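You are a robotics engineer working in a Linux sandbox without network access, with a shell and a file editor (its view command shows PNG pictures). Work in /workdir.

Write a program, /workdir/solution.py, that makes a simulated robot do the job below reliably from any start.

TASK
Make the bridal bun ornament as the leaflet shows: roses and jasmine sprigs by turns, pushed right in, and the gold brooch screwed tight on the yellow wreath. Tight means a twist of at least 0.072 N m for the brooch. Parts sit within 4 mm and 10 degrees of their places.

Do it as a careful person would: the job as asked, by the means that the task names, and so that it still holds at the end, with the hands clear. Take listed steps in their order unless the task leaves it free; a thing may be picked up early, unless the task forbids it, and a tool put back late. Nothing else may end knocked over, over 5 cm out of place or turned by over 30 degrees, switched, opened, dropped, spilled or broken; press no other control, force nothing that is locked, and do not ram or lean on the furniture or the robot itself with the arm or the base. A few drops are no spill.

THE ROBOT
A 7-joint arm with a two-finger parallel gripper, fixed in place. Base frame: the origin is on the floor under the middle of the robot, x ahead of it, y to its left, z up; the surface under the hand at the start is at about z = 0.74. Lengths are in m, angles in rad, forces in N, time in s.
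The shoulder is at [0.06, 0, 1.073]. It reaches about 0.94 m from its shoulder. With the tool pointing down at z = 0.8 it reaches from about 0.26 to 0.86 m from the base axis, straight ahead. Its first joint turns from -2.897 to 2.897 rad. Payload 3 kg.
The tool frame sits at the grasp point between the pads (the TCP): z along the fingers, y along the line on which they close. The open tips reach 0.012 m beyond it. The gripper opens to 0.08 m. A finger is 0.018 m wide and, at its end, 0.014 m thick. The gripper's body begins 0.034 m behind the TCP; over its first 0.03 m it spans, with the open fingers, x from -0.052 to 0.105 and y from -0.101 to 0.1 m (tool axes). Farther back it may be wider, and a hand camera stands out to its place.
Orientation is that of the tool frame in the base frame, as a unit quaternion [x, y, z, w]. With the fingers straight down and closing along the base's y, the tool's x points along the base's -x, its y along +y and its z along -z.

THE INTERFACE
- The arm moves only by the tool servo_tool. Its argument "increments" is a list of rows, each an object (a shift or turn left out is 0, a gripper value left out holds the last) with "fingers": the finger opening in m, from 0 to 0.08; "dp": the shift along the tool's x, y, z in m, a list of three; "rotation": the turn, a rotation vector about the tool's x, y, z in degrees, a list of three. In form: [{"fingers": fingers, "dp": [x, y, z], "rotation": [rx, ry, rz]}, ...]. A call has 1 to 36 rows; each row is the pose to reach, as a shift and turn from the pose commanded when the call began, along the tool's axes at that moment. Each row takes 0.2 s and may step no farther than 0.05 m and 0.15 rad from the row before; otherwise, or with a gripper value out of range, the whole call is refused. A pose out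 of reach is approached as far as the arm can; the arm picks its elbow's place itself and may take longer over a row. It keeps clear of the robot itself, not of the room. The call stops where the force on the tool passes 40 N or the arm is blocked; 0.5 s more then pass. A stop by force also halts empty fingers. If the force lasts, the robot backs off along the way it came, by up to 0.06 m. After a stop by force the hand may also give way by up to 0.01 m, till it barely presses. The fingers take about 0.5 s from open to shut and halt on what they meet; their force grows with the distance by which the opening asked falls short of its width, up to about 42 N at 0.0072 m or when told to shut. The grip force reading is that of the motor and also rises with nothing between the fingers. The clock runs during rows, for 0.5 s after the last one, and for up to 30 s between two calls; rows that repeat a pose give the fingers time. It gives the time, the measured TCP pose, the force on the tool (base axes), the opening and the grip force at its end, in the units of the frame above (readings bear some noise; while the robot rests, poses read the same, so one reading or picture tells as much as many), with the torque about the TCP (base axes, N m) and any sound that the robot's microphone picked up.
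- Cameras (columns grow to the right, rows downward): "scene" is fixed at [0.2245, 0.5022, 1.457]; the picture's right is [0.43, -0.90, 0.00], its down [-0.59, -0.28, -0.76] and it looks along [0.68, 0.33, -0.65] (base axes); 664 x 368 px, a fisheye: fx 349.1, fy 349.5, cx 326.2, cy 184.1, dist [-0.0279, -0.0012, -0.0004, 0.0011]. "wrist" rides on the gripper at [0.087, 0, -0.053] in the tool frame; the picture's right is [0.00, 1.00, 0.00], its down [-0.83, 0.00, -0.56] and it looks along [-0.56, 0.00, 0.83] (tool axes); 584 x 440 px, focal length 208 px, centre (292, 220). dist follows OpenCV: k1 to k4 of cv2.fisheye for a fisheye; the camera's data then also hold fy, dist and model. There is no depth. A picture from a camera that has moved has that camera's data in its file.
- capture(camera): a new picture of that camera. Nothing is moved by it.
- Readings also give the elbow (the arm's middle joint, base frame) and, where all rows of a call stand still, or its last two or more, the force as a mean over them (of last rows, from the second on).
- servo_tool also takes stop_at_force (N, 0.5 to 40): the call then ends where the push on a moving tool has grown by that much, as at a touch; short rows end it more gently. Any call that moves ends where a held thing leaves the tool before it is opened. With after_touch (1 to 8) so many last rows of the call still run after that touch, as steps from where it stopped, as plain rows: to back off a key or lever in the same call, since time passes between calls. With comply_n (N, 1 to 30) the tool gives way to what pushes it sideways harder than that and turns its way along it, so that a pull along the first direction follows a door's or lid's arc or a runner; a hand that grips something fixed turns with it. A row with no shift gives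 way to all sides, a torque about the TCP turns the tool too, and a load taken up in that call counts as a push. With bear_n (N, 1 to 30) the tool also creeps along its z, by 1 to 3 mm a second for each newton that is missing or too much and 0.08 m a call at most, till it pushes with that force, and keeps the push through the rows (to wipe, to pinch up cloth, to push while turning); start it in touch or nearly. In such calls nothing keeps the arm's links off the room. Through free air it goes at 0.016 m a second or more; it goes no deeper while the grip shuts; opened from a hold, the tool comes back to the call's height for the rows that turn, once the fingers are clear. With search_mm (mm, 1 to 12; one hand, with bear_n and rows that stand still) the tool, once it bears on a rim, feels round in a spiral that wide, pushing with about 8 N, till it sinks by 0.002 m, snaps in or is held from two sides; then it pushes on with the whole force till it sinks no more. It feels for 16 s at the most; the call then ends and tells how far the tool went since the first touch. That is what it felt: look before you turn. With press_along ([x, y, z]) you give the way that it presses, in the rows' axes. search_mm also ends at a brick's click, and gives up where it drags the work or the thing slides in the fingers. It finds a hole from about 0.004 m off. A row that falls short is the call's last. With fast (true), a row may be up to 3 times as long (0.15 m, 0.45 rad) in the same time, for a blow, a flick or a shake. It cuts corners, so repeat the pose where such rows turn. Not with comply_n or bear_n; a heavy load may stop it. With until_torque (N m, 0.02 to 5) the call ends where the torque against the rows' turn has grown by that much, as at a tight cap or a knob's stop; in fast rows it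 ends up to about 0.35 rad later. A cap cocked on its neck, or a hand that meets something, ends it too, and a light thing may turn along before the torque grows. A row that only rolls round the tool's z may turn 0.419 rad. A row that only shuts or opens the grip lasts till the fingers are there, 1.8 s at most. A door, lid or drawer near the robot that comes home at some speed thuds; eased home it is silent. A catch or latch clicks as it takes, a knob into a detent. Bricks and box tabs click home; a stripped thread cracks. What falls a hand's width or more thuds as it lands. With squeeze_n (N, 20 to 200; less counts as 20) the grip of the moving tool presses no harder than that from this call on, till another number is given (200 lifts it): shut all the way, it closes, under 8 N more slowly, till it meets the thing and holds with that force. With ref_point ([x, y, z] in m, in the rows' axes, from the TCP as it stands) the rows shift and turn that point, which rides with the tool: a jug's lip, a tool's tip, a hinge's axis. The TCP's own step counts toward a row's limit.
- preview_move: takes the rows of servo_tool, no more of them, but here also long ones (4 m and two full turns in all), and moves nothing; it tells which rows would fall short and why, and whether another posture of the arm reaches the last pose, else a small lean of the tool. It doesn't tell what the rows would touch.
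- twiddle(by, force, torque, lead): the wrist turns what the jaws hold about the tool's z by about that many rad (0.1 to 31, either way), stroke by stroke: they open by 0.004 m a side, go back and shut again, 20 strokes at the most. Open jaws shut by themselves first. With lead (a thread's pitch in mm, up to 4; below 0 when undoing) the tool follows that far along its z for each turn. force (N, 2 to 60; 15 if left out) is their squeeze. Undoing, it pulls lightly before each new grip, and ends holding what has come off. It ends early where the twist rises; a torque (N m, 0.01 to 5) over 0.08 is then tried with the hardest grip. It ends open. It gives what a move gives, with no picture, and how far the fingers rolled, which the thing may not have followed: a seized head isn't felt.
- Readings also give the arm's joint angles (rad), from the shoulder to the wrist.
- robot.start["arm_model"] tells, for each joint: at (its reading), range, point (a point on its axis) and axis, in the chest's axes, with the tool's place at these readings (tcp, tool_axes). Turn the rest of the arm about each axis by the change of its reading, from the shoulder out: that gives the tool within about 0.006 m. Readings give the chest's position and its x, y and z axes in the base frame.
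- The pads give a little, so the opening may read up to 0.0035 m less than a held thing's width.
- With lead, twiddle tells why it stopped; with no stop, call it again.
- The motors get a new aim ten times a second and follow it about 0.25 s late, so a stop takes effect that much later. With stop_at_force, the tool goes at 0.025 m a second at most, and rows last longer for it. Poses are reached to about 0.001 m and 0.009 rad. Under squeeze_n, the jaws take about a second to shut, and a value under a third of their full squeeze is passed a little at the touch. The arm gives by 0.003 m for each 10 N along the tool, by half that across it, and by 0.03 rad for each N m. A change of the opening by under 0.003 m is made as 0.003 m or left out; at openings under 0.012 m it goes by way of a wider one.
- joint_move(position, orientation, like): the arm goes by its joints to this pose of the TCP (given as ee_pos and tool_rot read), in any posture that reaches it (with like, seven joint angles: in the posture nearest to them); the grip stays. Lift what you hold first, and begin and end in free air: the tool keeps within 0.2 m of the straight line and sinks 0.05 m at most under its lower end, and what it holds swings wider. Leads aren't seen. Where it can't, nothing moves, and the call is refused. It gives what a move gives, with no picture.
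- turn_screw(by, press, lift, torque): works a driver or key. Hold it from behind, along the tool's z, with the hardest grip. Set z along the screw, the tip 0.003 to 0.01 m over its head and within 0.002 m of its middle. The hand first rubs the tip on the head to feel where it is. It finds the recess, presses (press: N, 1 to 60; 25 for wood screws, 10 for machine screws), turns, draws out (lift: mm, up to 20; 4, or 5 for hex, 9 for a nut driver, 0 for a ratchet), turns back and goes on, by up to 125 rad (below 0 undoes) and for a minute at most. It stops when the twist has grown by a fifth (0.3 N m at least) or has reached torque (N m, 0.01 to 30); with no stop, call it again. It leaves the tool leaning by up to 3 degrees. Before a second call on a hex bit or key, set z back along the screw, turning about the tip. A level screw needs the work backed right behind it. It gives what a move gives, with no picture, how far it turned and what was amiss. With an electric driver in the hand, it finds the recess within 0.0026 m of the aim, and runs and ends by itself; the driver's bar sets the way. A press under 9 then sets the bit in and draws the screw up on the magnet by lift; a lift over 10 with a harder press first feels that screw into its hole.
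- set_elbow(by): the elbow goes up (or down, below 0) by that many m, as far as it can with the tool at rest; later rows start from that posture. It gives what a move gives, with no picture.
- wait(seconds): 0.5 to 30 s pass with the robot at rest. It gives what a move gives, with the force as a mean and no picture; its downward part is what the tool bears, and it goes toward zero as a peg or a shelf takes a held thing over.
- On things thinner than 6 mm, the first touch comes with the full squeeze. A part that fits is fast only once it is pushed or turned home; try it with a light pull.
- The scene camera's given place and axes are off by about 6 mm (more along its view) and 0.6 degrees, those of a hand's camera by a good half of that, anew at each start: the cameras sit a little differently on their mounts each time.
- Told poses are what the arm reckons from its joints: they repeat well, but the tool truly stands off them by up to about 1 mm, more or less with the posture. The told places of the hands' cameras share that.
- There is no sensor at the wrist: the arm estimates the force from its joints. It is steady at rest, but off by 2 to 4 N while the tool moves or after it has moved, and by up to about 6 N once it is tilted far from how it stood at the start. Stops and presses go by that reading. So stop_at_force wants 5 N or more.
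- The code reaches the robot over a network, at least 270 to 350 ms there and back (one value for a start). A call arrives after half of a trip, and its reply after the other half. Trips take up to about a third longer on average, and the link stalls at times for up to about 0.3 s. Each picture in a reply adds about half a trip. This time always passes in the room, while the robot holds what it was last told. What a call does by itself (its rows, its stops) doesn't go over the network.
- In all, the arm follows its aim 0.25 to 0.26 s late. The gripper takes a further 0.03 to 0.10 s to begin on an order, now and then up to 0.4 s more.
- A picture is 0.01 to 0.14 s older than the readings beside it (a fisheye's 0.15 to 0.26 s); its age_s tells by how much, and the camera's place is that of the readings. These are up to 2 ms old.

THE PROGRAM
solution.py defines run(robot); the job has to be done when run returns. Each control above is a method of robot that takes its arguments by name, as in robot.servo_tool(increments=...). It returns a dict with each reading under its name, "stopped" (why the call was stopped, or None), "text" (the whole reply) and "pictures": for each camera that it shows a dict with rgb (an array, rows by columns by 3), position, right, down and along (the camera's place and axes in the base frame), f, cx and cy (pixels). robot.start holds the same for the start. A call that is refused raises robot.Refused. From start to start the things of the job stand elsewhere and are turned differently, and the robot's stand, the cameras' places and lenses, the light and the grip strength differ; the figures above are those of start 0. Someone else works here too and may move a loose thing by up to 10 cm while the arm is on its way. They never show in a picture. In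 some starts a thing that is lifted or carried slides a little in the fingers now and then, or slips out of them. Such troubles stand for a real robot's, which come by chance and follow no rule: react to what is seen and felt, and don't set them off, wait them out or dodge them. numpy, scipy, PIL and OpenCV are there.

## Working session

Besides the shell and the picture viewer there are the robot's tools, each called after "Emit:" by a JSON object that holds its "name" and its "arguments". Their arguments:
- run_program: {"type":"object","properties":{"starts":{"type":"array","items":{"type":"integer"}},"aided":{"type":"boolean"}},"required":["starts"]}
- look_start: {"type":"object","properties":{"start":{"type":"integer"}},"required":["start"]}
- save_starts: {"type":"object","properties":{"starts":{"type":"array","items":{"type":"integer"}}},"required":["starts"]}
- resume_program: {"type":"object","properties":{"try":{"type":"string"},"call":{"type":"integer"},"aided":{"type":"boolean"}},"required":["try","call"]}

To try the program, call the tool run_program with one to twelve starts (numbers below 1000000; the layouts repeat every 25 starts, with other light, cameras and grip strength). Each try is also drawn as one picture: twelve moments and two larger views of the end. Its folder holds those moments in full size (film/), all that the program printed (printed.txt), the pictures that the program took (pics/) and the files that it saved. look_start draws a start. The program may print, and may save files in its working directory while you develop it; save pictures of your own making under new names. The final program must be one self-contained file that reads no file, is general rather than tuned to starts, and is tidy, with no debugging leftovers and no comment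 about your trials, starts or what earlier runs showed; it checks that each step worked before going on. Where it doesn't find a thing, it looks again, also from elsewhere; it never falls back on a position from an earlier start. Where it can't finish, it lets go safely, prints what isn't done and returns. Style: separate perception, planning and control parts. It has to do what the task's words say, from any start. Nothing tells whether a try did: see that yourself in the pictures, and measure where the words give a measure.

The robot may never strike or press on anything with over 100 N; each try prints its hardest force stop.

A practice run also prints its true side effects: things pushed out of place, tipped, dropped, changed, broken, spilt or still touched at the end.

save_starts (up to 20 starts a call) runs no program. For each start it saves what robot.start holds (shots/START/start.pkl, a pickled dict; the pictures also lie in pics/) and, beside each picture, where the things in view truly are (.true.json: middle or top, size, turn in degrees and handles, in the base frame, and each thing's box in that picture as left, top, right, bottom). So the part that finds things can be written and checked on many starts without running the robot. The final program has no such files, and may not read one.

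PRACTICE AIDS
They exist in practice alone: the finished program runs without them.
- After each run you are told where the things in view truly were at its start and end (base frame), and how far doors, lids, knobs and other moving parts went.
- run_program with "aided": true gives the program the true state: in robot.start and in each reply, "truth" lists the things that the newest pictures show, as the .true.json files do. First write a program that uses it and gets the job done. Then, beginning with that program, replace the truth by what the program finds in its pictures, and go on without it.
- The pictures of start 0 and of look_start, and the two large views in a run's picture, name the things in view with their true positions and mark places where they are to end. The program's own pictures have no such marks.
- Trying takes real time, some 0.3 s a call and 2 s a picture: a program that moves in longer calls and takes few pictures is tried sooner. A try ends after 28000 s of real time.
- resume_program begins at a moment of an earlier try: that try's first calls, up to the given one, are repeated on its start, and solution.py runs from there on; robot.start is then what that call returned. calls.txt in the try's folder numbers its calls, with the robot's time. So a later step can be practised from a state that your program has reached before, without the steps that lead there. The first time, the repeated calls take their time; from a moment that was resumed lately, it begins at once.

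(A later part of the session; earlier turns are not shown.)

```bash
cd /workdir && cat src/24_grasp.py src/30_rig.py src/40_job.py
```

```text
@dataclass
class Grip:
    """A way to hold a part: the part in the tool's frame, how wide the fingers open for it,
    how wide it is between them, and what speaks against holding it so."""
    held: Part
    opening: float
    width: float
    cost: float


@dataclass
class Placing:
    """Where a held part is let go: the part there, the tool's pose, the shift from there to
    where the last straight move begins, and the seat on the bun if it is one."""
    part: Part
    pose: np.ndarray
    back: np.ndarray
    cost: float
    seat: object = None

    def way(self):
        return np.array([shifted(self.pose, share * self.back) for share in (1.0, 0.5, 0.0)])


@dataclass
class Pick:
    """A part, how it is to be gripped and the tool's pose for that."""
    part: Part
    grip: Grip
    pose: np.ndarray
    cost: float

    def way(self):
        return np.array([shifted(self.pose, share * HOVER * UP) for share in (1.0, 0.5, 0.0)])


def holding_poses(held, part, rolls):
    """The tool's poses that put the held part where `part` is, one for each roll about its
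    axis; at no roll the fingers close along a level line."""
    side = unit(np.cross(held.axis, np.cross([0.0, 1.0, 0.0], held.axis)))
    inner = np.column_stack([side, np.cross(held.axis, side), held.axis])
    outer = np.column_stack([*across(part.axis), part.axis])
    rotations = outer @ turn(np.outer(rolls, UP)) @ inner.T
    return frame(rotations, part.centre - rotations @ held.centre)


def aligned(pose, held, part):
    """The pose nearest to the given one that puts the held part where `part` is."""
    axis = pose[:3, :3] @ held.axis
    rotation = turn(unit(np.cross(axis, part.axis)) * angle_between(axis, part.axis)) @ pose[:3, :3]
    return frame(rotation, part.centre - rotation @ held.centre)


def pin_grips(kind, slant, skew=0.0, by_stem=False):
    """The grips of a pin whose stem points `slant` off the fingers, towards the camera, and
    `skew` towards one finger: deep and shallow ones, with more and with less room."""
    axis = -np.array([np.sin(slant) * np.cos(skew), np.sin(skew), np.cos(slant) * np.cos(skew)])
    place, width, depths, openings = STEM_GRIP if by_stem else HEAD_GRIP
    low, high = hand_boxes(width + 0.002)
    grips = []
    for depth, shallow in depths:
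        held = Part(kind, depth * UP - place * axis, axis)
        if all(np.all(box_gap(held.balls[:, :3], *box) > held.balls[:, 3] - 1e-4) for box in zip(low, high)):
            grips += [Grip(held, opening, width, shallow + narrow + 5 * abs(skew))
                      for opening, narrow in openings]
    return grips


def picks_of(arm, obstacles, part, grips):
    """The picks of a part with these grips that there is room and reach for, the best first."""
    picks = []
    for opening in {grip.opening for grip in grips}:
        tries = []
        for grip in (grip for grip in grips if grip.opening == opening):
            poses = holding_poses(grip.held, part, FINE_ROLLS)
            tries += [(grip, pose) for pose in poses[(poses[:, 2, 2] < -0.5) & (np.abs(poses[:, 2, 1]) < 0.36)]]
        if tries:
            poses = np.array([pose for _, pose in tries])
            costs = pose_costs(arm, obstacles, poses, opening, (0.0005, 0.004), HOVER * UP)
            costs += 4 * np.abs(poses[:, 2, 1]) + [grip.cost for grip, _ in tries]
            picks += [Pick(part, *tries[k], costs[k]) for k in ranked(costs)]
    return sorted(picks, key=lambda pick: pick.cost)


def seated_pin(bench, seat):
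    """The pin that belongs in an eyelet, pushed right in: roses and jasmine go by turns."""
    mouths, axes = eyelets()
    pin = Part(PIN_KINDS[seat % 2], mouths[seat] + SEATED_HEIGHT * axes[seat], axes[seat])
    return pin.moved(bench.bun)


def seatings(arm, obstacles, bench, held, seats):
    """The ways to set a held pin into one of the eyelets, the best first. Where the fingers
    don't fit between its neighbours, it is let go before it is home."""
    placings = []
    for seat, (short, cost) in product(seats, ((0.003, 0.0), (0.008, 0.5), (0.012, 1.2))):
        home = seated_pin(bench, seat)
        part, back = replace(home, centre=home.at(short)), (0.04 - short) * home.axis
        poses = holding_poses(held, part, ROLLS)
        poses = poses[poses[:, 2, 2] < -0.45]
        if len(poses):
            costs = pose_costs(arm, obstacles, poses, LET_GO_OPENING, (0.002, 0.007), back)
            costs += cost + 1 + poses[:, 2, 2]
            placings += [Placing(part, poses[k], back, costs[k], seat) for k in ranked(costs)[:2]]
    return sorted(placings, key=lambda placing: placing.cost)


def resting_places(arm, obstacles, bench, kind):
    """Pins lying in clear spots where they are easy to take up for the bun, as (cost, pin)."""
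    spots = table_grid(bench.board, 0.0)[::10, ::10].reshape(-1, 3)
    spots = spots[np.all(np.abs(local(bench.board, spots)[:, :2]) < BOARD_HALF - 0.022, axis=1)]
    room = np.min(cdist(spots, obstacles.balls[:, :3]) - obstacles.balls[:, 3], axis=1)
    spots, room = spots[room > 0.028] + HEAD_RADIUS * UP, room[room > 0.028]
    grip, places = pin_grips(kind, np.radians(40))[2], []
    for axis in heading(np.radians(np.arange(0, 360, 20))):
        pose, = (pose for pose in holding_poses(grip.held, Part(kind, 0 * UP, axis), [0, np.pi])
                 if pose[2, 2] < 0)
        costs = pose_costs(arm, obstacles, shifted(pose, spots), 0.05, (0.0005, 0.004))
        costs += ramp(-room, -0.05, -0.028)
        tips = spots + PIN_TIP * axis
        costs[(obstacles.gap(tips) < 0.012) | (bench.floor_at(tips) < bench.board[2, 3])] = np.inf
        places += [(costs[k], Part(kind, spots[k], axis)) for k in ranked(costs)[:2]]
    return places


def layings(arm, obstacles, grip, places):
    """The ways to lay a held pin down in one of the resting places, the best first."""
    placings = []
    for (cost, pin), (dip, height, doubt) in product(places, LAYING_DIPS):
        part = Part(pin.kind, pin.centre + (height - HEAD_RADIUS) * UP,
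                    np.cos(dip) * pin.axis + np.sin(dip) * UP)
        placings += [Placing(part, pose, HOVER * UP, cost + doubt)
                     for pose in holding_poses(grip.held, part, [0, np.pi]) if pose[2, 2] < -0.5]
    if not placings:
        return []
    poses = np.array([placing.pose for placing in placings])
    costs = pose_costs(arm, obstacles, poses, grip.width + 0.012, (0.001, 0.005))
    costs += [placing.cost for placing in placings]
    return [replace(placings[k], cost=costs[k]) for k in ranked(costs)]


def can_seat(grip):
    """Whether a grip leaves a pin's stem free and holds it squarely, pointing ahead."""
    return grip.width > HEAD_RADIUS and abs(grip.held.axis[1]) < 0.2 and grip.held.axis[2] < -0.3


def plan_pin(arm, obstacles, bench, pin, seats, makeshift):
    """The picks of a pin, costed with the best that can follow each: setting it into an
    eyelet, or else laying it down for a better grip. Makeshift grips are askew or by the stem."""
    @lru_cache(maxsize=None)
    def places():
        return resting_places(arm, obstacles, bench, pin.kind)

    styles = MAKESHIFT_STYLES if makeshift else MAKESHIFT_STYLES[:1]
    grips = [grip for slant, style in product(SLANTS, styles) for grip in pin_grips(pin.kind, slant, *style)]
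    plans, sequels, best = [], {}, np.inf
    for pick in picks_of(arm, obstacles, pin, grips):
        grip = pick.grip
        key = (grip.width, *grip.held.axis)
        if key not in sequels and pick.cost < best + 1:
            follow, extra = seatings(arm, obstacles, bench, grip.held, seats) if can_seat(grip) else [], 0.0
            if not follow and pick.cost + REGRIP_COST < best + 1:
                follow, extra = layings(arm, obstacles, grip, places()), REGRIP_COST
            sequels[key] = follow[0].cost + extra if follow else np.inf
        cost = pick.cost + sequels.get(key, np.inf)
        if np.isfinite(cost):
            plans.append(replace(pick, cost=cost))
            best = min(best, cost)
    return sorted(plans, key=lambda pick: pick.cost)


def pressings(arm, obstacles, pin):
    """The ways to set the shut fingertips on a seated pin's head, the best first."""
    placings, back = [], 0.022 * pin.axis
    for slant in np.radians([0, -10, 10, -20, 20]):
        tips = Part(pin.kind, np.array([0.0, 0.0, FINGERTIP]), -turn([0, slant, 0]) @ UP)
        poses = holding_poses(replace(tips, centre=tips.at(-HEAD_TOP)), pin, ROLLS)
        costs = pose_costs(arm, obstacles, poses, 0.0, (0.002, 0.007), back) + 8 * abs(slant)
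        placings += [Placing(pin, poses[k], back, costs[k]) for k in ranked(costs)]
    return placings


def nearest_first(arm, pose, options):
    """Picks or placings in the order of their cost, with the turn of the wrist added."""
    def effort(option):
        yaws = pose_states(arm, np.array([pose, option.pose]))[:, 3]
        return option.cost + 0.15 * abs(yaws[1] - yaws[0])
    return sorted(options, key=effort)


# =============================================================================
# Control
# =============================================================================

MAX_ROWS, WIDE_OPEN, SQUEEZE = 34, 0.08, 30


class Setback(Exception):
    """A step did not work out; the job looks again and tries anew."""


class Rig:
    """The robot's moves and readings."""

    def __init__(self, robot):
        self.robot, self.arm, self.camera = robot, Arm(robot.start), Camera()
        self.held = None
        self.note(robot.start)

    def note(self, reply):
        self.pose = frame(Rotation.from_quat(reply["tool_rot"]).as_matrix(), reply["ee_pos"])
        self.joints = np.array(reply["joint angles"])
        self.opening = float(reply["grip_width"])
        self.force = np.array(reply["force"])
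        self.reply = reply

    def view(self, reply=None):
        reply = reply or self.robot.capture(camera="wrist")
        return View(reply["pictures"]["wrist"], self.camera, self.pose, self.opening)

    def follow(self, poses, fingers=None, **options):
        """Runs the poses as rows; tells whether it got through without a stop."""
        for first in range(0, len(poses), MAX_ROWS):
            steps = np.linalg.inv(self.pose) @ poses[first:first + MAX_ROWS]
            steps = np.concatenate([line(np.eye(4), steps[0], 0.048), steps[1:]])
            rows = [{"dp": step[:3, 3].tolist(),
                     "rotation": np.degrees(rotvec_of(step[:3, :3])).tolist(),
                     **({} if fingers is None else {"fingers": float(fingers)})} for step in steps]
            self.note(self.robot.servo_tool(increments=rows, **options))
            aim = poses[min(first + MAX_ROWS, len(poses)) - 1]
            if self.reply["stopped"] or not self.is_at(aim, 0.015):
                return False
        return True

    def is_at(self, pose, within):
        shift, swing = strides(np.array([self.pose, pose]))
        return shift[0] < within and swing[0] < within / 0.1

    def slide(self, pose, step=0.012, **options):
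        """Goes straight to a pose, by `step` a row."""
        return self.follow(line(self.pose, pose, step), **options)

    def set_fingers(self, opening, **options):
        self.note(self.robot.servo_tool(increments=[{"fingers": float(opening)}], **options))

    def raise_elbow(self):
        """Brings the elbow back up if it has drifted to the side."""
        best, _ = self.arm.postures(self.pose[None])
        heights = self.arm.chain(np.array([best[0], self.joints]))[1][:, 3, 2]
        if heights[0] - heights[1] > 0.015:
            self.note(self.robot.set_elbow(by=float(heights[0] - heights[1])))

    def travel(self, goals, obstacles, opening=None):
        """Goes through free air to the first of the goals that there is a way to, and tells
        which that is. A goal is a series of poses: the arm stops at the first one, in a
        posture from which it can go on to the others."""
        self.raise_elbow()
        widest = self.opening if opening is None else max(opening, self.opening)
        for index, goal in enumerate(goals[:6]):
            route = plan_route(self.arm, self.joints, self.pose, goal[0], obstacles, widest, self.held)
            if route is not None and track(self.arm, route[1], goal, obstacles) is not None:
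                if not (self.follow(route[0], opening) and self.is_at(goal[0], 0.004)):
                    raise Setback("the arm was held up on its way")
                return index
        raise Setback("there is no free way")


class Scout:
    """Takes the camera round, and keeps what is known of the bench and the parts."""

    def __init__(self, rig):
        self.rig, self.bench = rig, None
        self.loose, self.fitted = [], {}

    def obstacles(self, without=None):
        parts = [*self.loose, *self.fitted.values()]
        return obstacles_at(self.bench, [part for part in parts if part is not without])

    def look(self, target, eye, yaw, obstacles=None):
        """A view of the target from about that eye and yaw."""
        rig, obstacles = self.rig, obstacles or self.obstacles()
        opening = WIDE_OPEN if rig.held is None else None
        poses = vantages(rig.arm, obstacles, target, eye, yaw, opening or rig.opening, rig.held)
        rig.travel(poses[:, None], obstacles, opening)
        return rig.view()

    def tour(self, stops, obstacles=None):
        """Views from stops given in the board's frame as (target, eye, yaw in degrees)."""
        board = self.bench.board
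        facing = np.arctan2(board[1, 0], board[0, 0])
        return [self.look(carry(board, target), carry(board, eye), facing + np.radians(yaw), obstacles)
                for target, eye, yaw in stops]

    def seek_board(self):
        """Follows what shows of the board, or else looks round, till one view holds all of it."""
        rig = self.rig
        view = rig.view(rig.robot.start)
        ahead = rig.arm.bearing(rig.pose[:3, 3])
        for swing in (0.0, 0.7, -0.7, 1.4, -1.4):
            for _ in range(3):
                board, whole = find_board(view)
                if whole:
                    return board, view
                if board is None or norm(board[:2, 3]) > 0.95:
                    break
                view = self.overlook(board[:3, 3])
            view = self.overlook(0.6 * heading(ahead + swing) + TABLE_Z * UP)
        raise Setback("the board is not to be seen")

    def overlook(self, spot):
        bearing = self.rig.arm.bearing(spot)
        return self.look(spot, spot + 0.38 * UP - 0.15 * heading(bearing), bearing, unknown_room())

    def map_bench(self):
        """Finds the board, calibrates the camera on it and maps all that lies round it."""
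        board, overview = self.seek_board()
        self.rig.camera.learn_colours(overview, board)
        self.bench = survey_bench([overview], board, board @ frame(np.eye(3), BUN_ON_BOARD))
        obstacles = self.obstacles()
        views = [overview, *self.tour(FRONT_STOPS + BUN_STOPS + BACK_STOPS, obstacles)]
        frames = calibrate(self.rig.camera, views, board)
        if frames is None:
            raise Setback("the views of the board do not agree")
        self.bench = survey_bench(views, *frames)
        self.loose = find_parts(views, self.bench)

    def missing(self):
        """The kinds of which fewer parts are known than there should be."""
        kinds = [part.kind for part in (*self.loose, *self.fitted.values())]
        return [kind for kind, count in STOCK.items() if kinds.count(kind) < count]

    def survey(self):
        """Looks over the whole bench and finds the loose parts anew."""
        views = self.tour(SURVEY_STOPS)
        self.loose = find_parts(views, self.bench, list(self.fitted.values()))

    def close_ups(self, target, yaw, height=0.14):
        """Two near views of a spot, from either side."""
        eye = target + height * UP - 0.04 * heading(yaw)
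        eyes = sorted((eye + side * heading(yaw + np.pi / 2) for side in (-0.05, 0.05)),
                      key=lambda eye: norm(eye - carry(self.rig.pose, CAMERA_ON_TOOL)))
        return [self.look(target, eye, yaw) for eye in eyes]

    def inspect(self, part, yaw):
        """Places a part and its neighbours anew from close by, and gives the part."""
        views = self.close_ups(part.centre, yaw)
        near = [other for other in self.loose if norm(other.centre - part.centre) < 0.075
                and all(view.shows(other.balls[:, :3]).all() for view in views)]
        found = {}
        for old in dict.fromkeys([part, *near]):
            self.loose.remove(old)
            found[old] = find_again(views, self.bench, old, [*self.loose, *self.fitted.values()])
            self.loose += [found[old]] if found[old] else []
        if self.missing():
            self.loose += find_parts(views, self.bench, [*self.loose, *self.fitted.values()])
        if found[part] is None:
            raise Setback(f"the {part.kind} is not where it was")
        return found[part]


class Job:
    """The steps of the job."""

    def __init__(self, robot):
        self.rig = Rig(robot)
        self.scout = Scout(self.rig)

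    def free_seats(self, kind):
        return [seat for seat in range(PIN_KINDS.index(kind), 10, 2) if seat not in self.scout.fitted]

    def plan(self, pin, seats):
        """The picks for a pin; makeshift grips only come in where no plain one is good."""
        for makeshift in (False, True):
            picks = plan_pin(self.rig.arm, self.scout.obstacles(pin), self.scout.bench, pin, seats, makeshift)
            if picks and picks[0].cost < GOOD_COST:
                break
        return nearest_first(self.rig.arm, self.rig.pose, picks[:12])

    def go_to(self, options, obstacles, opening=None):
        """Goes to where the last straight move of the best reachable pick or placing begins."""
        options = nearest_first(self.rig.arm, self.rig.pose, options)
        return options[self.rig.travel([option.way() for option in options], obstacles, opening)]

    def take(self, picks):
        """Grips a part and lifts it."""
        rig, scout = self.rig, self.scout
        pick = self.go_to(picks, scout.obstacles(), picks[0].grip.opening)
        rig.view()
        if not rig.slide(pick.pose, 0.005, fingers=pick.grip.opening, stop_at_force=8) and not rig.is_at(pick.pose, 0.003):
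            rig.slide(pick.way()[0])
            raise Setback("the hand met something on its way down")
        rig.set_fingers(0.0, squeeze_n=SQUEEZE)
        if abs(rig.opening - pick.grip.width + 0.0015) > 0.004:
            rig.set_fingers(pick.grip.opening)
            rig.slide(pick.way()[0])
            raise Setback("the fingers missed")
        held = pick.part.moved(np.linalg.inv(rig.pose))
        rig.held = replace(held, centre=held.centre * [1, 0, 1] + pick.grip.held.centre * [0, 1, 0])
        scout.loose.remove(pick.part)
        self.check_grip()
        rig.slide(pick.way()[0], 0.008)
        self.check_grip()
        return replace(pick.grip, held=rig.held)

    def check_grip(self):
        self.rig.view()

    def let_go(self, opening, back):
        rig = self.rig
        rig.set_fingers(opening)
        part, rig.held = rig.held.moved(rig.pose), None
        rig.slide(shifted(rig.pose, back), 0.008)
        return part

    def lay_down(self, grip):
        rig, scout = self.rig, self.scout
        obstacles = scout.obstacles()
        places = resting_places(rig.arm, obstacles, scout.bench, grip.held.kind)
        placing = self.go_to(layings(rig.arm, obstacles, grip, places)[:40], obstacles)
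        self.check_grip()
        rig.slide(aligned(placing.pose, rig.held, placing.part), 0.005, stop_at_force=7)
        scout.loose.append(self.let_go(grip.width + 0.012, placing.back))

    def insert(self, placings):
        rig, scout = self.rig, self.scout
        placing = self.go_to(placings, scout.obstacles())
        home = seated_pin(scout.bench, placing.seat)
        self.check_grip()
        rig.slide(aligned(placing.pose, rig.held, replace(home, centre=home.at(0.028))), 0.005)
        self.check_grip()
        rig.slide(aligned(placing.pose, rig.held, placing.part), 0.002, stop_at_force=15)
        self.check_grip()
        scout.fitted[placing.seat] = self.let_go(LET_GO_OPENING, placing.back)
        self.press(placing.seat)

    def press(self, seat):
        rig, scout = self.rig, self.scout
        home = seated_pin(scout.bench, seat)
        rig.set_fingers(0.0)
        placing = self.go_to(pressings(rig.arm, scout.obstacles(scout.fitted[seat]), home), scout.obstacles())
        rig.view()
        rig.slide(shifted(placing.pose, -0.016 * home.axis), 0.0025, stop_at_force=28)
        rig.slide(placing.way()[0])
        rig.view()
        scout.fitted[seat] = home

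    def advance_pins(self, kind):
        """Takes the easiest pin of a kind and sets it in the bun, or lays it down for a better grip."""
        rig, scout, seats = self.rig, self.scout, self.free_seats(kind)
        plans = [self.plan(pin, seats) for pin in scout.loose if pin.kind == kind]
        pick = min((picks[0] for picks in plans if picks), key=lambda pick: pick.cost)
        pin = scout.inspect(pick.part, yaw_and_lean(pick.pose[:3, :3])[0])
        grip = self.take(self.plan(pin, seats))
        placings = seatings(rig.arm, scout.obstacles(), scout.bench, grip.held, seats) if can_seat(grip) else []
        if placings:
            self.insert(placings)
        else:
            self.lay_down(grip)
```

```bash
cd /workdir && cat dev/lib.py dev/rt.py dev/s3.py dev/mont.py; ls runs/012_start4; cat runs/012_start4/dbg.txt | cut -c1-220 | head -150
```

```text
import glob,pickle,sys,json,time
sys.path.insert(0,'/workdir/dev')
for _f in sorted(glob.glob('/workdir/src/*.py')): exec(compile(open(_f).read(),_f,'exec'))
from mont import *
np.set_printoptions(precision=4,suppress=True,linewidth=170)
def load(run):
    L=pickle.load(open(f'/workdir/runs/{run}/log.pkl','rb'));m=Camera();V=[]
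    for t,o in L:
        p=o['pictures']['wrist']
        if 'last' in o:
            l=o['last'];tool=frame(Rotation.from_quat(l['tool_rot']).as_matrix(),l['ee_pos']);w=l['grip_width']
        else:
            c=frame(np.column_stack([p['right'],p['down'],p['along']]),p['position'])
            tool=c@np.linalg.inv(frame(np.column_stack([[0,1,0],[-.828,0,-.561],[-.561,0,.828]]),[0.086,0.001,-0.055]));w=0.08
        v=View(p,m,tool,w);v.tag=t;v.truth=o.get('truth');V.append(v)
    return V,m
def full(run):
    V,m=load(run);w=pickle.load(open(f'/workdir/runs/{run}/world.pkl','rb'));vars(m).update(w[2])
    return V,Bench(**w[0]),[Part(**p) for p in w[1]],Arm(w[3])
OFF={'rose':-0.016,'jasmine':-0.016,'wreath':-0.0057,'brooch':-0.008}
def match(p,truth):
    c=p.at(OFF[p.kind]);t=min([t for t in truth if p.kind in t['name']],key=lambda t:norm(c-t['centre']))
    return (c-t['centre'])*1000,np.degrees(angle_between(p.axis,UP))-t['tilt'],t['tilt']
def crop(v,p,parts=(),r=0.05,n=240):
    u=v.project(p);h=r*v.focal/max(local(v.pose,p)[2],0.03);s=n/2/h
    g=np.stack(np.meshgrid((np.arange(n)-n/2)/s,(np.arange(n)-n/2)/s),-1)+u
    im=np.uint8(v.at_pixels(g)).copy()
    for q in parts:
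        if q.kind in OUTLINES:
            for t,pts,_ in outline_of(v,q):
                for w in (v.project(pts)-u)*s+n/2: cv2.circle(im,(int(round(w[0])),int(round(w[1]))),0,(255,255,0),-1)
        else: cv2.drawMarker(im,tuple(int(round(x)) for x in (v.project(q.centre)-u)*s+n/2),(0,255,0),0,8)
    return im
# runtime dev helpers: loads src, logs views and calls
exec(open('/workdir/dev/lib.py').read())
import traceback
LOG=[];DBG=open('dbg.txt','w')
def dbg(*a): print(*a,file=DBG,flush=True)
_view=Rig.view
def caller(skip=('follow','slide','travel','go_to','look','_v','set_fingers','_note','<listcomp>')):
    f=sys._getframe(1)
    while f.f_code.co_name in skip: f=f.f_back
    return f.f_code.co_name
def _v(self,reply=None):
    reply=reply or self.robot.capture(camera='wrist')
    v=_view(self,reply)
    o={'pictures':{'wrist':reply['pictures']['wrist']},'truth':reply.get('truth'),'last':{k:x for k,x in self.reply.items() if k not in('truth','pictures')},'held':self.held and (self.held.kind,self.held.centre,self.held.axis)}
    v.n=len(LOG);v.truth=reply.get('truth');LOG.append((caller(),o))
    s=''
    if self.held is not None and v.truth and any(self.held.kind in t['name'] for t in v.truth):
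        e,dt,tt=match(self.held.moved(self.pose),v.truth);s=f'held err(tool) {np.round(e@self.pose[:3,:3],1)} dtilt {dt:.0f} tilt {tt}'
    dbg('  view',v.n,caller(),s)
    return v
Rig.view=_v
_n=Rig.note
def _note(self,r):
    _n(self,r)
    extra=[l for l in r.get('text','').split('\n') if l.split(':')[0] not in r and l.strip()] if hasattr(self,'began') else ''
    self.began=1;aim=getattr(self,'aim',None);e=''
    if aim is not None: d=np.linalg.inv(self.pose)@aim;e=f'err {np.round(d[:3,3]*1000,1)} {np.degrees(norm(rotvec_of(d[:3,:3]))):.1f}'
    dbg(f"{r['clock']:.1f} {caller()} w{self.opening*1000:.1f} F{np.round(self.force).astype(int)} {e}",r.get('stopped') or '',extra or '')
Rig.note=_note
_fo=Rig.follow
def follow(self,poses,*a,**k):
    self.aim=poses[-1]
    try: return _fo(self,poses,*a,**k)
    finally: self.aim=None
Rig.follow=follow
def gname(g): return ('S' if g.width<.01 else 'a')+'%.0f'%np.degrees(np.arctan2(-g.held.axis[0],-g.held.axis[2]))+('k%.0f'%np.degrees(np.arcsin(-g.held.axis[1])) if abs(g.held.axis[1])>.1 else '')
_take=Job.take
def take(self,picks):
    if picks:
        p=picks[0];tr=LOG[-1][1]['truth'];m=match(p.part,tr) if tr else (0,0,round(np.degrees(angle_between(p.part.axis,UP))))
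        dbg('TAKE',p.part.kind,np.round(local(self.scout.bench.board,p.part.centre)*1000),gname(p.grip),f'c{p.cost:.1f} err',np.round(m[0],1),round(m[1]),'tilt',m[2])
    return _take(self,picks)
Job.take=take
def save(scout):
    pickle.dump(LOG,open('log.pkl','wb'))
    if scout.bench: pickle.dump(({k:v for k,v in vars(scout.bench).items() if k!='fixtures'},[dict(kind=p.kind,centre=p.centre,axis=p.axis) for p in scout.loose],vars(scout.rig.camera),{k:v for k,v in scout.rig.robot.start.items() if k!='pictures'}),open('world.pkl','wb'))
def judge(bench,truth):
    out=[]
    for k in range(10):
        h=seated_pin(bench,k)
        if any(h.kind in t['name'] for t in truth):
            e,dt,_=match(h,truth)
            if norm(e)<25: out.append(f'{k}:{-e@h.axis:.1f}/{norm(np.cross(e,h.axis)):.1f}/{dt:.0f}')
    return ' '.join(out)
exec(open('/workdir/dev/rt.py').read())
def run(robot):
    j=Job(robot);s=j.scout
    try:
        s.map_bench()
        for k in ['rose']*4+['jasmine']*3:
            try: j.advance_pins(k)
            except Setback as e:
                dbg('SETBACK',e)
                if j.rig.held: break
                if s.missing(): s.survey()
            dbg('JUDGE',judge(s.bench,LOG[-1][1]['truth']))
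    finally: save(s)
import cv2,numpy as np
def mont(ims,cols,fn):
    h=max(i.shape[0] for i in ims);w=max(i.shape[1] for i in ims)
    rows=(len(ims)+cols-1)//cols
    M=np.zeros((rows*h,cols*w,3),np.uint8)
    for k,i in enumerate(ims):
        M[k//cols*h:k//cols*h+i.shape[0],k%cols*w:k%cols*w+i.shape[1]]=i
    cv2.imwrite('/workdir/pics/'+fn,M[...,::-1])
def up(i,s): return cv2.resize(i,None,fx=s,fy=s,interpolation=cv2.INTER_CUBIC)
calls.txt
dbg.txt
film
film.png
log.pkl
pics
printed.txt
solution.py
world.pkl
0.0 __init__ w80.1 F[0 0 0]   
  view 0 seek_board 
2.9 tour w80.1 F[ 0 -1 -3] err [-0.6  0.5 -0.2] 0.4  
  view 1 tour 
7.0 tour w80.1 F[-2 -2 -1] err [ 0.  -0.4 -1.7] 0.4  
  view 2 tour 
10.4 tour w80.1 F[-2 -2 -1] err [ 0.3 -0.6 -1. ] 0.3  
  view 3 tour 
14.3 tour w80.1 F[-1  0 -2] err [-0.6  0.  -0.1] 0.3  
  view 4 tour 
18.1 tour w80.1 F[-2 -1  0] err [-0.4  0.7 -0.1] 0.1  
  view 5 tour 
22.0 tour w80.1 F[-1  0 -2] err [ 0.6 -0.1  0.2] 0.2  
  view 6 tour 
24.9 tour w80.1 F[-1  0 -1] err [-0.3  0.3 -1.1] 0.4  
  view 7 tour 
28.8 tour w80.1 F[-2  0 -2] err [ 0.5  0.2 -2.1] 0.7  
  view 8 tour 
48.6 close_ups w80.1 F[-2 -1  0] err [-0.5  1.5 -1.5] 0.6  
  view 9 close_ups 
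50.7 close_ups w80.1 F[-3 -1 -1] err [ 0.8  0.2 -0.4] 0.3  
  view 10 close_ups 
TAKE rose [ -29. -110.   12.] a60 c1.5 err [0.3 1.1 0.5] 2 tilt 90
55.4 take w37.2 F[-2  1  0] err [-1.1  0.3 -0.3] 0.4  
  view 11 take 
58.7 take w37.2 F[ 0 -1 -2] err [ 0.7 -0.5 -0.2] 0.1  
60.0 take w10.1 F[-1  1 -2]   
61.2 take w36.7 F[-1  1 -2]   
63.0 take w36.7 F[-1 -1 -1] err [-0.4 -0.2  0.7] 0.2  
SETBACK the fingers missed
JUDGE 
70.9 close_ups w79.8 F[ 0 -1 -1] err [-0.1  0.5 -0.3] 0.3  
  view 12 close_ups 
72.9 close_ups w79.8 F[-1  0 -2] err [-0.1  0.3  0. ] 0.4  
  view 13 close_ups 
TAKE rose [-36. -97.   6.] a70 c5.3 err [-0.1  1.   1.1] -1 tilt 90
76.7 take w37.2 F[-1  1 -3] err [-0.1 -0.  -0. ] 0.5  
  view 14 take 
80.1 take w37.2 F[-1  0  0] err [0.3 0.1 0.3] 0.4  
81.4 take w10.4 F[-2  0  0]   
82.8 take w37.2 F[-1  1 -1]   
84.5 take w37.2 F[-1 -1 -2] err [-0.2 -0.3 -0.4] 0.4  
SETBACK the fingers missed
JUDGE 
93.3 close_ups w79.8 F[-3 -2  0] err [-0.6 -0.6  0.2] 0.4  
  view 15 close_ups 
95.3 close_ups w79.8 F[-2 -1  1] err [-0.1  0.1  0.3] 0.6  
  view 16 close_ups 
TAKE rose [ 137. -162.    1.] a-70 c1.4 err [0.  0.9 0.1] 0 tilt 72
98.5 take w36.7 F[ 0 -1  0] err [-0.2  0.9  0.3] 0.6  
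  view 17 take 
101.9 take w36.7 F[-1 -1  0] err [ 0.4 -0.9 -0. ] 0.3  
103.2 take w11.2 F[-1 -1  0]   
104.5 take w37.0 F[-1 -1  0]   
106.2 take w37.0 F[-2 -1 -2] err [ 0.  -0.   0.1] 0.3  
SETBACK the fingers missed
JUDGE 
114.0 close_ups w79.8 F[-1  0  1] err [-0.5 -0.2 -1. ] 0.3  
  view 18 close_ups 
116.1 close_ups w79.8 F[-1 -1  0] err [ 0.3 -0.4  0.2] 0.3  
  view 19 close_ups 
SETBACK the rose is not where it was
121.7 tour w79.8 F[-1 -2 -2] err [-0.   0.7  0.2] 0.4  
  view 20 tour 
124.7 tour w79.8 F[ 0 -1 -1] err [-0.4 -0.3 -0.7] 0.4  
  view 21 tour 
127.6 tour w79.8 F[-1 -2  0] err [-2.3 -1.1  0.4] 0.7  
  view 22 tour 
133.5 tour w79.8 F[-1 -1 -2] err [-0.5 -1.6  0.3] 0.2  
  view 23 tour 
136.6 tour w79.8 F[-2  0 -1] err [ 0.  -0.3  0. ] 0.2  
  view 24 tour 
139.2 tour w79.8 F[-2  0  0] err [-0.2  0.8 -0.1] 0.5  
  view 25 tour 
JUDGE 
155.2 close_ups w79.8 F[-1 -1 -2] err [-2.2 -1.6  0.8] 0.4  
  view 26 close_ups 
157.6 close_ups w79.8 F[-2 -1 -1] err [-0.3  0.9  0.4] 0.2  
  view 27 close_ups 
TAKE jasmine [-221.  106.   14.] a35 c0.2 err [-0.6  0.4  1.8] -1 tilt 59
163.5 take w37.0 F[-1 -1 -1] err [ 0.4 -0.2 -1. ] 0.3  
  view 28 take 
166.8 take w37.0 F[-2 -3 -1] err [ 0.2  0.  -0.2] 0.5  
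168.1 take w10.1 F[-4 -1 -1]   
169.4 take w37.0 F[-3 -1 -1]   
171.1 take w37.0 F[-4 -1 -1] err [ 0.3 -0.6 -0.7] 0.2  
SETBACK the fingers missed
177.8 tour w80.1 F[-2 -2 -2] err [ 1.4  0.5 -0.8] 0.1  
  view 29 tour 
180.7 tour w80.1 F[ 0 -3 -1] err [-0.8 -0.6  1.1] 0.3  
  view 30 tour 
184.2 tour w80.1 F[-1 -1 -1] err [-0.8  1.4  1.6] 0.5  
  view 31 tour 
190.9 tour w80.1 F[-2 -1 -1] err [0.4 1.5 0.9] 0.2  
  view 32 tour 
193.8 tour w80.1 F[-2 -1 -1] err [-0.2 -0.5 -1. ] 0.3  
  view 33 tour 
196.5 tour w80.1 F[-2  0 -1] err [-0.5 -0.2  0.5] 0.2  
  view 34 tour 
JUDGE 
214.7 close_ups w80.1 F[-3 -1  1] err [-0.6 -0.4 -0.5] 0.4  
  view 35 close_ups 
217.0 close_ups w80.1 F[-2 -1 -1] err [ 0.7  0.6 -0.4] 0.1  
  view 36 close_ups 
TAKE jasmine [181. -58.  13.] a-70 c2.4 err [-0.6  0.6  0.5] -2 tilt 90
222.5 take w31.9 F[ 0  0 -1] err [ 1.3  0.8 -0.4] 0.2  
  view 37 take 
226.7 take w31.9 F[-1  0  0] err [-1.8 -0.8  0.5] 0.2  
228.0 take w9.8 F[-2 -1  0]   
229.3 take w32.5 F[-2 -1  0]   
230.9 take w32.5 F[-1  0 -3] err [-0.4  0.2 -0.3] 0.3  
SETBACK the fingers missed
232.5 raise_elbow w32.5 F[-2  0 -2]   
235.6 tour w80.1 F[-1  0 -1] err [ 0.2 -0.2 -0.4] 0.2  
  view 38 tour 
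238.2 tour w80.1 F[-1 -1 -1] err [1.1 0.3 1.1] 0.5  
  view 39 tour 
241.2 tour w80.1 F[-1 -2  0] err [ 0.3 -0.3  1.2] 0.4  
  view 40 tour 
247.3 tour w80.1 F[-3  0 -3] err [-0.4 -0.5  0.7] 0.4  
  view 41 tour 
250.2 tour w80.1 F[-1  0  0] err [ 1.8 -0.4 -1.8] 0.8  
  view 42 tour 
252.9 tour w80.1 F[-2  0  0] err [-0.9 -0.9  0.7] 0.6  
  view 43 tour 
JUDGE 
267.4 close_ups w80.1 F[-2 -2  0] err [ 0.9 -0.2 -0.1] 0.5  
  view 44 close_ups 
269.5 close_ups w80.1 F[-2  1  0] err [-1.2 -0.7  0.1] 0.2  
  view 45 close_ups 
TAKE jasmine [147. -19.  12.] a100 c4.2 err [0.2 1.3 0.3] 0 tilt 90
273.4 take w37.0 F[-2 -2 -2] err [-0.   0.4 -0. ] 0.3  
  view 46 take 
276.6 take w37.0 F[-1  0  0] err [ 0.7 -0.4 -0.5] 0.4  
277.9 take w9.8 F[-1  0  0]   
279.6 take w37.5 F[-1  0 -1]   
281.3 take w37.5 F[-1 -2 -2] err [ 0.2 -0.4  0.6] 0.4  
SETBACK the fingers missed
283.2 tour w80.1 F[-1  0 -1] err [-1.4  0.7 -0.2] 0.3  
  view 47 tour 
286.0 tour w80.1 F[ 0 -1  0] err [ 1.3  0.1 -1.5] 0.3  
  view 48 tour 
288.9 tour w80.1 F[-2  1  0] err [-1.   0.4  0. ] 0.3  
  view 49 tour 
294.9 tour w80.1 F[-1  0 -1] err [ 0.1  0.9 -0.6] 0.2  
  view 50 tour 
297.8 tour w80.1 F[-1 -1  0] err [ 0.9 -0.7  0.5] 0.7  
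  view 51 tour 
300.3 tour w80.1 F[-2  1 -1] err [-0.9  0.9  1.4] 0.7  
  view 52 tour 
```

```bash
cd /workdir && cat src/10_view.py
```

```text
# =============================================================================
# Perception
# =============================================================================

class Camera:
    """What is learnt of the wrist camera in a run and shared by all its views: how far it
    truly sits off its told place, and how it renders the table and the board."""

    def __init__(self):
        self.correction = np.eye(4)
        self.wood = np.array([190.0, 140.0, 80.0])
        self.blue = np.array([15.0, 105.0, 200.0])

    def learn_colours(self, view, board):
        grid = np.stack(np.meshgrid(np.linspace(-1, 1, 40), np.linspace(-1, 1, 20), [0.0]), -1)
        grid = grid.reshape(-1, 3)
        rim = grid[np.abs(grid).max(1) == 1] * [*(BOARD_HALF + 0.04), 0] - BOARD_THICK * UP
        self.wood = np.median(view.sample(carry(board, rim)), 0)
        self.blue = np.median(view.sample(carry(board, grid * [*BOARD_HALF, 0])), 0)

    def unclipped(self, rgb):
        """The picture with the red restored where brightly lit wood has run out of it."""
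        red, green, blue = np.moveaxis(rgb, -1, 0)
        wooden = (red > 242) & (np.abs(blue / (green + 1) - self.wood[2] / self.wood[1]) < 0.16)
        red = np.where(wooden, np.maximum(red, green * self.wood[0] / self.wood[1]), red)
        return np.stack([red, green, blue], -1)

    def tints(self, rgb):
        """How green, red, white, yellow and wooden each pixel is, from 0 to 1, and how like a
        stalk: green, or else a thin dark line, as a stem shows from afar."""
        level = np.median(rgb[is_blue(rgb), 2]) / self.blue[2] if is_blue(rgb).sum() > 5000 else 1.0
        rgb = self.unclipped(rgb) / np.clip(level, 0.6, 1.5)
        off_plane = np.cross(self.blue, self.wood)
        off_plane /= off_plane[1]
        unmix = np.linalg.pinv(np.array([self.wood, self.blue]))
        wood, blue = np.moveaxis(rgb @ unmix, -1, 0)
        rgb = rgb * 140.0 / self.wood[1]
        excess = rgb @ off_plane
        r, g, b = np.moveaxis(rgb, -1, 0)
        grey = np.minimum(wood, blue / 0.5)
        tints = {"green": excess / (0.2 * g + 16) * ramp(g / (r + 1), 0.85, 1.0),
                 "red": ramp((r - 1.9 * g + 25) / (r + g + 20), 0.1, 0.55) * ramp(
                     (r + 25) / (b + 5), 1.2, 1.8),
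                 "white": ramp(grey, 0.12, 0.45) * ramp(blue / (wood + 0.02), 0.14, 0.3),
                 "yellow": ramp(excess, 8, 25) * ramp(r / (g + 1), 0.95, 1.1),
                 "wood": ramp(wood, 0.1, 0.2) * ramp(-np.abs(blue) / (np.abs(wood) + 0.02), -0.2, -0.12)
                 * ramp(-np.abs(excess), -18, -12)}
        round_it = cv2.morphologyEx(np.float32(r + b), cv2.MORPH_CLOSE, np.ones((5, 5)))
        thin = ramp(1 - (r + b + 20) / (round_it + 20), 0.15, 0.5) * (1 - tints["white"])
        tints["stalk"] = np.maximum(tints["green"], 0.6 * thin)
        return {name: np.clip(tint, 0, 1).astype(np.float32) for name, tint in tints.items()}


def ramp(value, low, high):
    return np.clip((value - low) / (high - low), 0.0, 1.0)


class View:
    """A picture of the wrist camera with the means to measure in it."""

    def __init__(self, picture, camera, tool, opening):
        self.rgb = np.asarray(picture["rgb"], np.float32)
        axes = np.column_stack([picture["right"], picture["down"], picture["along"]])
        self.told = frame(Rotation.from_matrix(axes).as_matrix(), picture["position"])
        self.focal = float(picture["f"])
        self.middle = np.array([picture["cx"], picture["cy"]]) - 0.5
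        self.camera, self.tool, self.opening = camera, tool, opening
        self.backdrop = None

    @property
    def pose(self):
        return self.told @ self.camera.correction

    @cached_property
    def tints(self):
        return self.camera.tints(self.rgb)

    @property
    def eye(self):
        return self.pose[:3, 3]

    def project(self, points):
        inner = local(self.pose, points)
        return self.middle + self.focal * inner[..., :2] / np.maximum(inner[..., 2:], 1e-3)

    def rays(self, pixels):
        flat = (np.asarray(pixels, float) - self.middle) / self.focal
        return unit(np.concatenate([flat, np.ones_like(flat[..., :1])], -1)) @ self.pose[:3, :3].T

    def on_level(self, pixels, height):
        """Where the pixels' rays meet a level plane."""
        rays, eye = self.rays(pixels), self.eye
        return eye + rays * (height - eye[2]) / np.minimum(rays[..., 2:], -1e-3)

    def at_pixels(self, pixels, image=None):
        image = self.rgb if image is None else image
        where = [pixels[..., 1], pixels[..., 0]]
        if image.ndim == 2:
            return ndimage.map_coordinates(image, where, order=1, mode="nearest")
        return np.stack([self.at_pixels(pixels, image[..., k]) for k in range(image.shape[2])], -1)

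    def sample(self, points, image=None):
        return self.at_pixels(self.project(points), image)

    def shows(self, points):
        """Which points fall in the picture and are not behind the hand."""
        pixels = self.project(points)
        inside = np.all((pixels > 3) & (pixels < np.array(self.rgb.shape[1::-1]) - 4), axis=-1)
        eye = local(self.tool, self.eye)
        return inside & ~hand_hides(eye, local(self.tool, points), self.opening)


def hand_hides(eye, points, opening):
    """Which points (tool frame) the fingers or the gripper's body hide from the camera."""
    low, high = hand_boxes(opening)
    way = (points - eye)[..., None, :]
    way = np.where(np.abs(way) < 1e-9, 1e-9, way)
    first = (low[:SIGHT_BOXES] - 0.001 - eye) / way
    second = (high[:SIGHT_BOXES] + 0.001 - eye) / way
    enter, leave = np.minimum(first, second).max(-1), np.maximum(first, second).min(-1)
    return np.any((enter < leave) & (enter < 1.0) & (leave > 0.0), axis=-1)


def is_blue(rgb):
    red, green, blue = np.moveaxis(rgb, -1, 0)
    return (blue > 1.9 * red + 8) & (blue > 1.15 * green) & (green > red)


def find_board(view):
    """The board's frame and whether all of it shows; (None, False) if none of it does."""
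    mask = cv2.morphologyEx(is_blue(view.rgb).astype(np.uint8), cv2.MORPH_OPEN, np.ones((3, 3)))
    count, labels, stats, _ = cv2.connectedComponentsWithStats(mask)
    top = TABLE_Z + BOARD_THICK
    for label in sorted(range(1, count), key=lambda k: -stats[k, cv2.CC_STAT_AREA])[:3]:
        points = view.on_level(np.argwhere(labels == label)[:, ::-1], top)
        corners = cv2.boxPoints(cv2.minAreaRect(np.float32(points[:, :2] * 1000))) / 1000
        long_side, short_side = sorted(np.diff(corners[:3], axis=0), key=lambda s: -norm(s))
        size, middle = norm(np.array([long_side, short_side])), corners.mean(0)
        if len(points) < 400 or norm(middle) > 1.2 or np.any(size > 2 * BOARD_HALF + 0.2):
            continue
        yaw = np.arctan2(long_side[1], long_side[0])
        if heading(yaw + np.pi / 2)[:2] @ middle < 0:
            yaw += np.pi
        whole = np.all(np.abs(size - 2 * BOARD_HALF) < 0.03)
        return frame(turn(yaw * UP), [*middle, top]), bool(whole)
    return None, False


def find_circle(view, centre, normal, radius, reach, contrast):
    """The middle of a round edge near `centre`, in the circle's plane, or None.
    `contrast` weighs the colours so that the inside is brighter than the outside."""
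    first, second = across(normal)
    angles = np.linspace(0, 2 * np.pi, 32, endpoint=False)
    spokes = np.column_stack([np.cos(angles), np.sin(angles)])
    plane = np.array([first, second])
    if not view.shows(centre + radius * spokes @ plane).all():
        return None
    if angle_between(view.eye - centre, normal) > np.radians(58):
        return None
    step = 0.00025
    half = int((radius + reach + 0.003) / step)
    grid = np.stack(np.meshgrid(*[np.arange(-half, half + 1) * step] * 2, indexing="ij"), -1)
    patch = ndimage.gaussian_filter(view.sample(centre + grid @ plane) @ np.array(contrast), 1.2)
    slope = np.stack(np.gradient(patch), -1)
    soft = slope / np.sqrt(norm(slope)[..., None] + 0.5)
    span = int(reach / step)
    votes = np.zeros((2 * span + 1, 2 * span + 1))
    for spoke in spokes:
        i, j = np.round(half - span + spoke * radius / step).astype(int)
        votes -= soft[i:i + 2 * span + 1, j:j + 2 * span + 1] @ spoke
    middle = (np.array(np.unravel_index(votes.argmax(), votes.shape)) - span) * step
    radii = radius + np.linspace(-0.0015, 0.0015, 31)
    design = np.column_stack([spokes, np.ones(len(spokes))])
    for _ in range(2):
        where = (middle + radii[None, :, None] * spokes[:, None]) / step + half
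        fall = -sum(spokes[:, k:k + 1] * ndimage.map_coordinates(
            slope[..., k], [where[..., 0], where[..., 1]], order=1) for k in (0, 1))
        peak = np.maximum(fall - 0.6 * fall.max(1, keepdims=True), 0) + 1e-9
        edges = peak @ radii / peak.sum(1)
        good = fall.max(1) > 0.6
        for limit in (0.0008, 0.0005, 0.0005):
            if good.sum() < 20:
                return None
            fit = np.linalg.lstsq(design[good], edges[good], rcond=None)[0]
            good = (fall.max(1) > 0.6) & (np.abs(design @ fit - edges) < limit)
        middle = middle + fit[:2]
    if abs(fit[2] - radius) > 0.0008:
        return None
    return centre + middle @ plane


def eyelets():
    """The eyelets' mouths and outward axes in the bun's frame."""
    outward = heading(np.arange(10) * np.pi / 5)
    return (outward * EYELET_RING + UP * EYELET_HEIGHT,
            outward * np.sin(EYELET_LEAN) + UP * np.cos(EYELET_LEAN))


def bun_marks(view, bun, reach, free=range(10)):
    """Sightings (view, point in the bun's frame, pixel) of the free eyelets."""
    marks = []
    mouths, axes = eyelets()
    for k in free:
        seen = find_circle(view, carry(bun, mouths[k]), bun[:3, :3] @ axes[k], EYELET_RIM,
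                           reach, (0.7, 0.3, 0.0))
        if seen is not None:
            marks.append((view, mouths[k], view.project(seen)))
    return marks


def holder_marks(view, board, reach):
    """Sightings (view, point in the board's frame, pixel) of the holders' bores."""
    marks = []
    for top in HOLDERS:
        if norm(carry(board, top) - view.eye) < 0.33:
            seen = find_circle(view, carry(board, top), UP, HOLDER_BORE, reach, (-0.6, -0.4, 0.0))
            if seen is not None:
                marks.append((view, top, view.project(seen)))
    return marks


def nudged(pose, change):
    """A level frame shifted along its own axes and turned about the vertical."""
    return pose @ frame(turn(change[3] * UP), change[:3])


def mark_errors(marks, pose):
    return np.ravel([view.project(carry(pose, point)) - pixel for view, point, pixel in marks])


def calibrate(camera, views, board):
    """Finds the camera's mounting error, and with it the frames of the board and the bun,
    from the holders and eyelets as seen from several sides. None if they don't agree."""
    change = np.zeros(14)
    bun = shifted(board, board[:3, :3] @ BUN_ON_BOARD)
    slack = np.array([0.01] * 3 + [0.015] * 3 + [0.05, 0.05, 0.002, 0.05] * 2)

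    def apply(x):
        camera.correction = frame(turn(x[3:6]), x[:3])
        return nudged(board, x[6:10]), nudged(bun, x[10:])

    def errors(x):
        new_board, new_bun = apply(x)
        return np.concatenate([mark_errors(bores, new_board), mark_errors(mouths, new_bun),
                               x / slack])

    for reach, scale in ((0.012, 1.5), (0.003, 0.5)):
        new_board, new_bun = apply(change)
        bores = [mark for view in views for mark in holder_marks(view, new_board, reach)]
        mouths = [mark for view in views if norm(view.eye - bun[:3, 3]) < 0.32
                  for mark in bun_marks(view, new_bun, reach)]
        if len(bores) < 12 or len(mouths) < 20:
            return None
        change = least_squares(errors, change, loss="cauchy", f_scale=scale, x_scale=0.001).x
    return apply(change) if np.median(np.abs(errors(change))) < 0.5 else None
```

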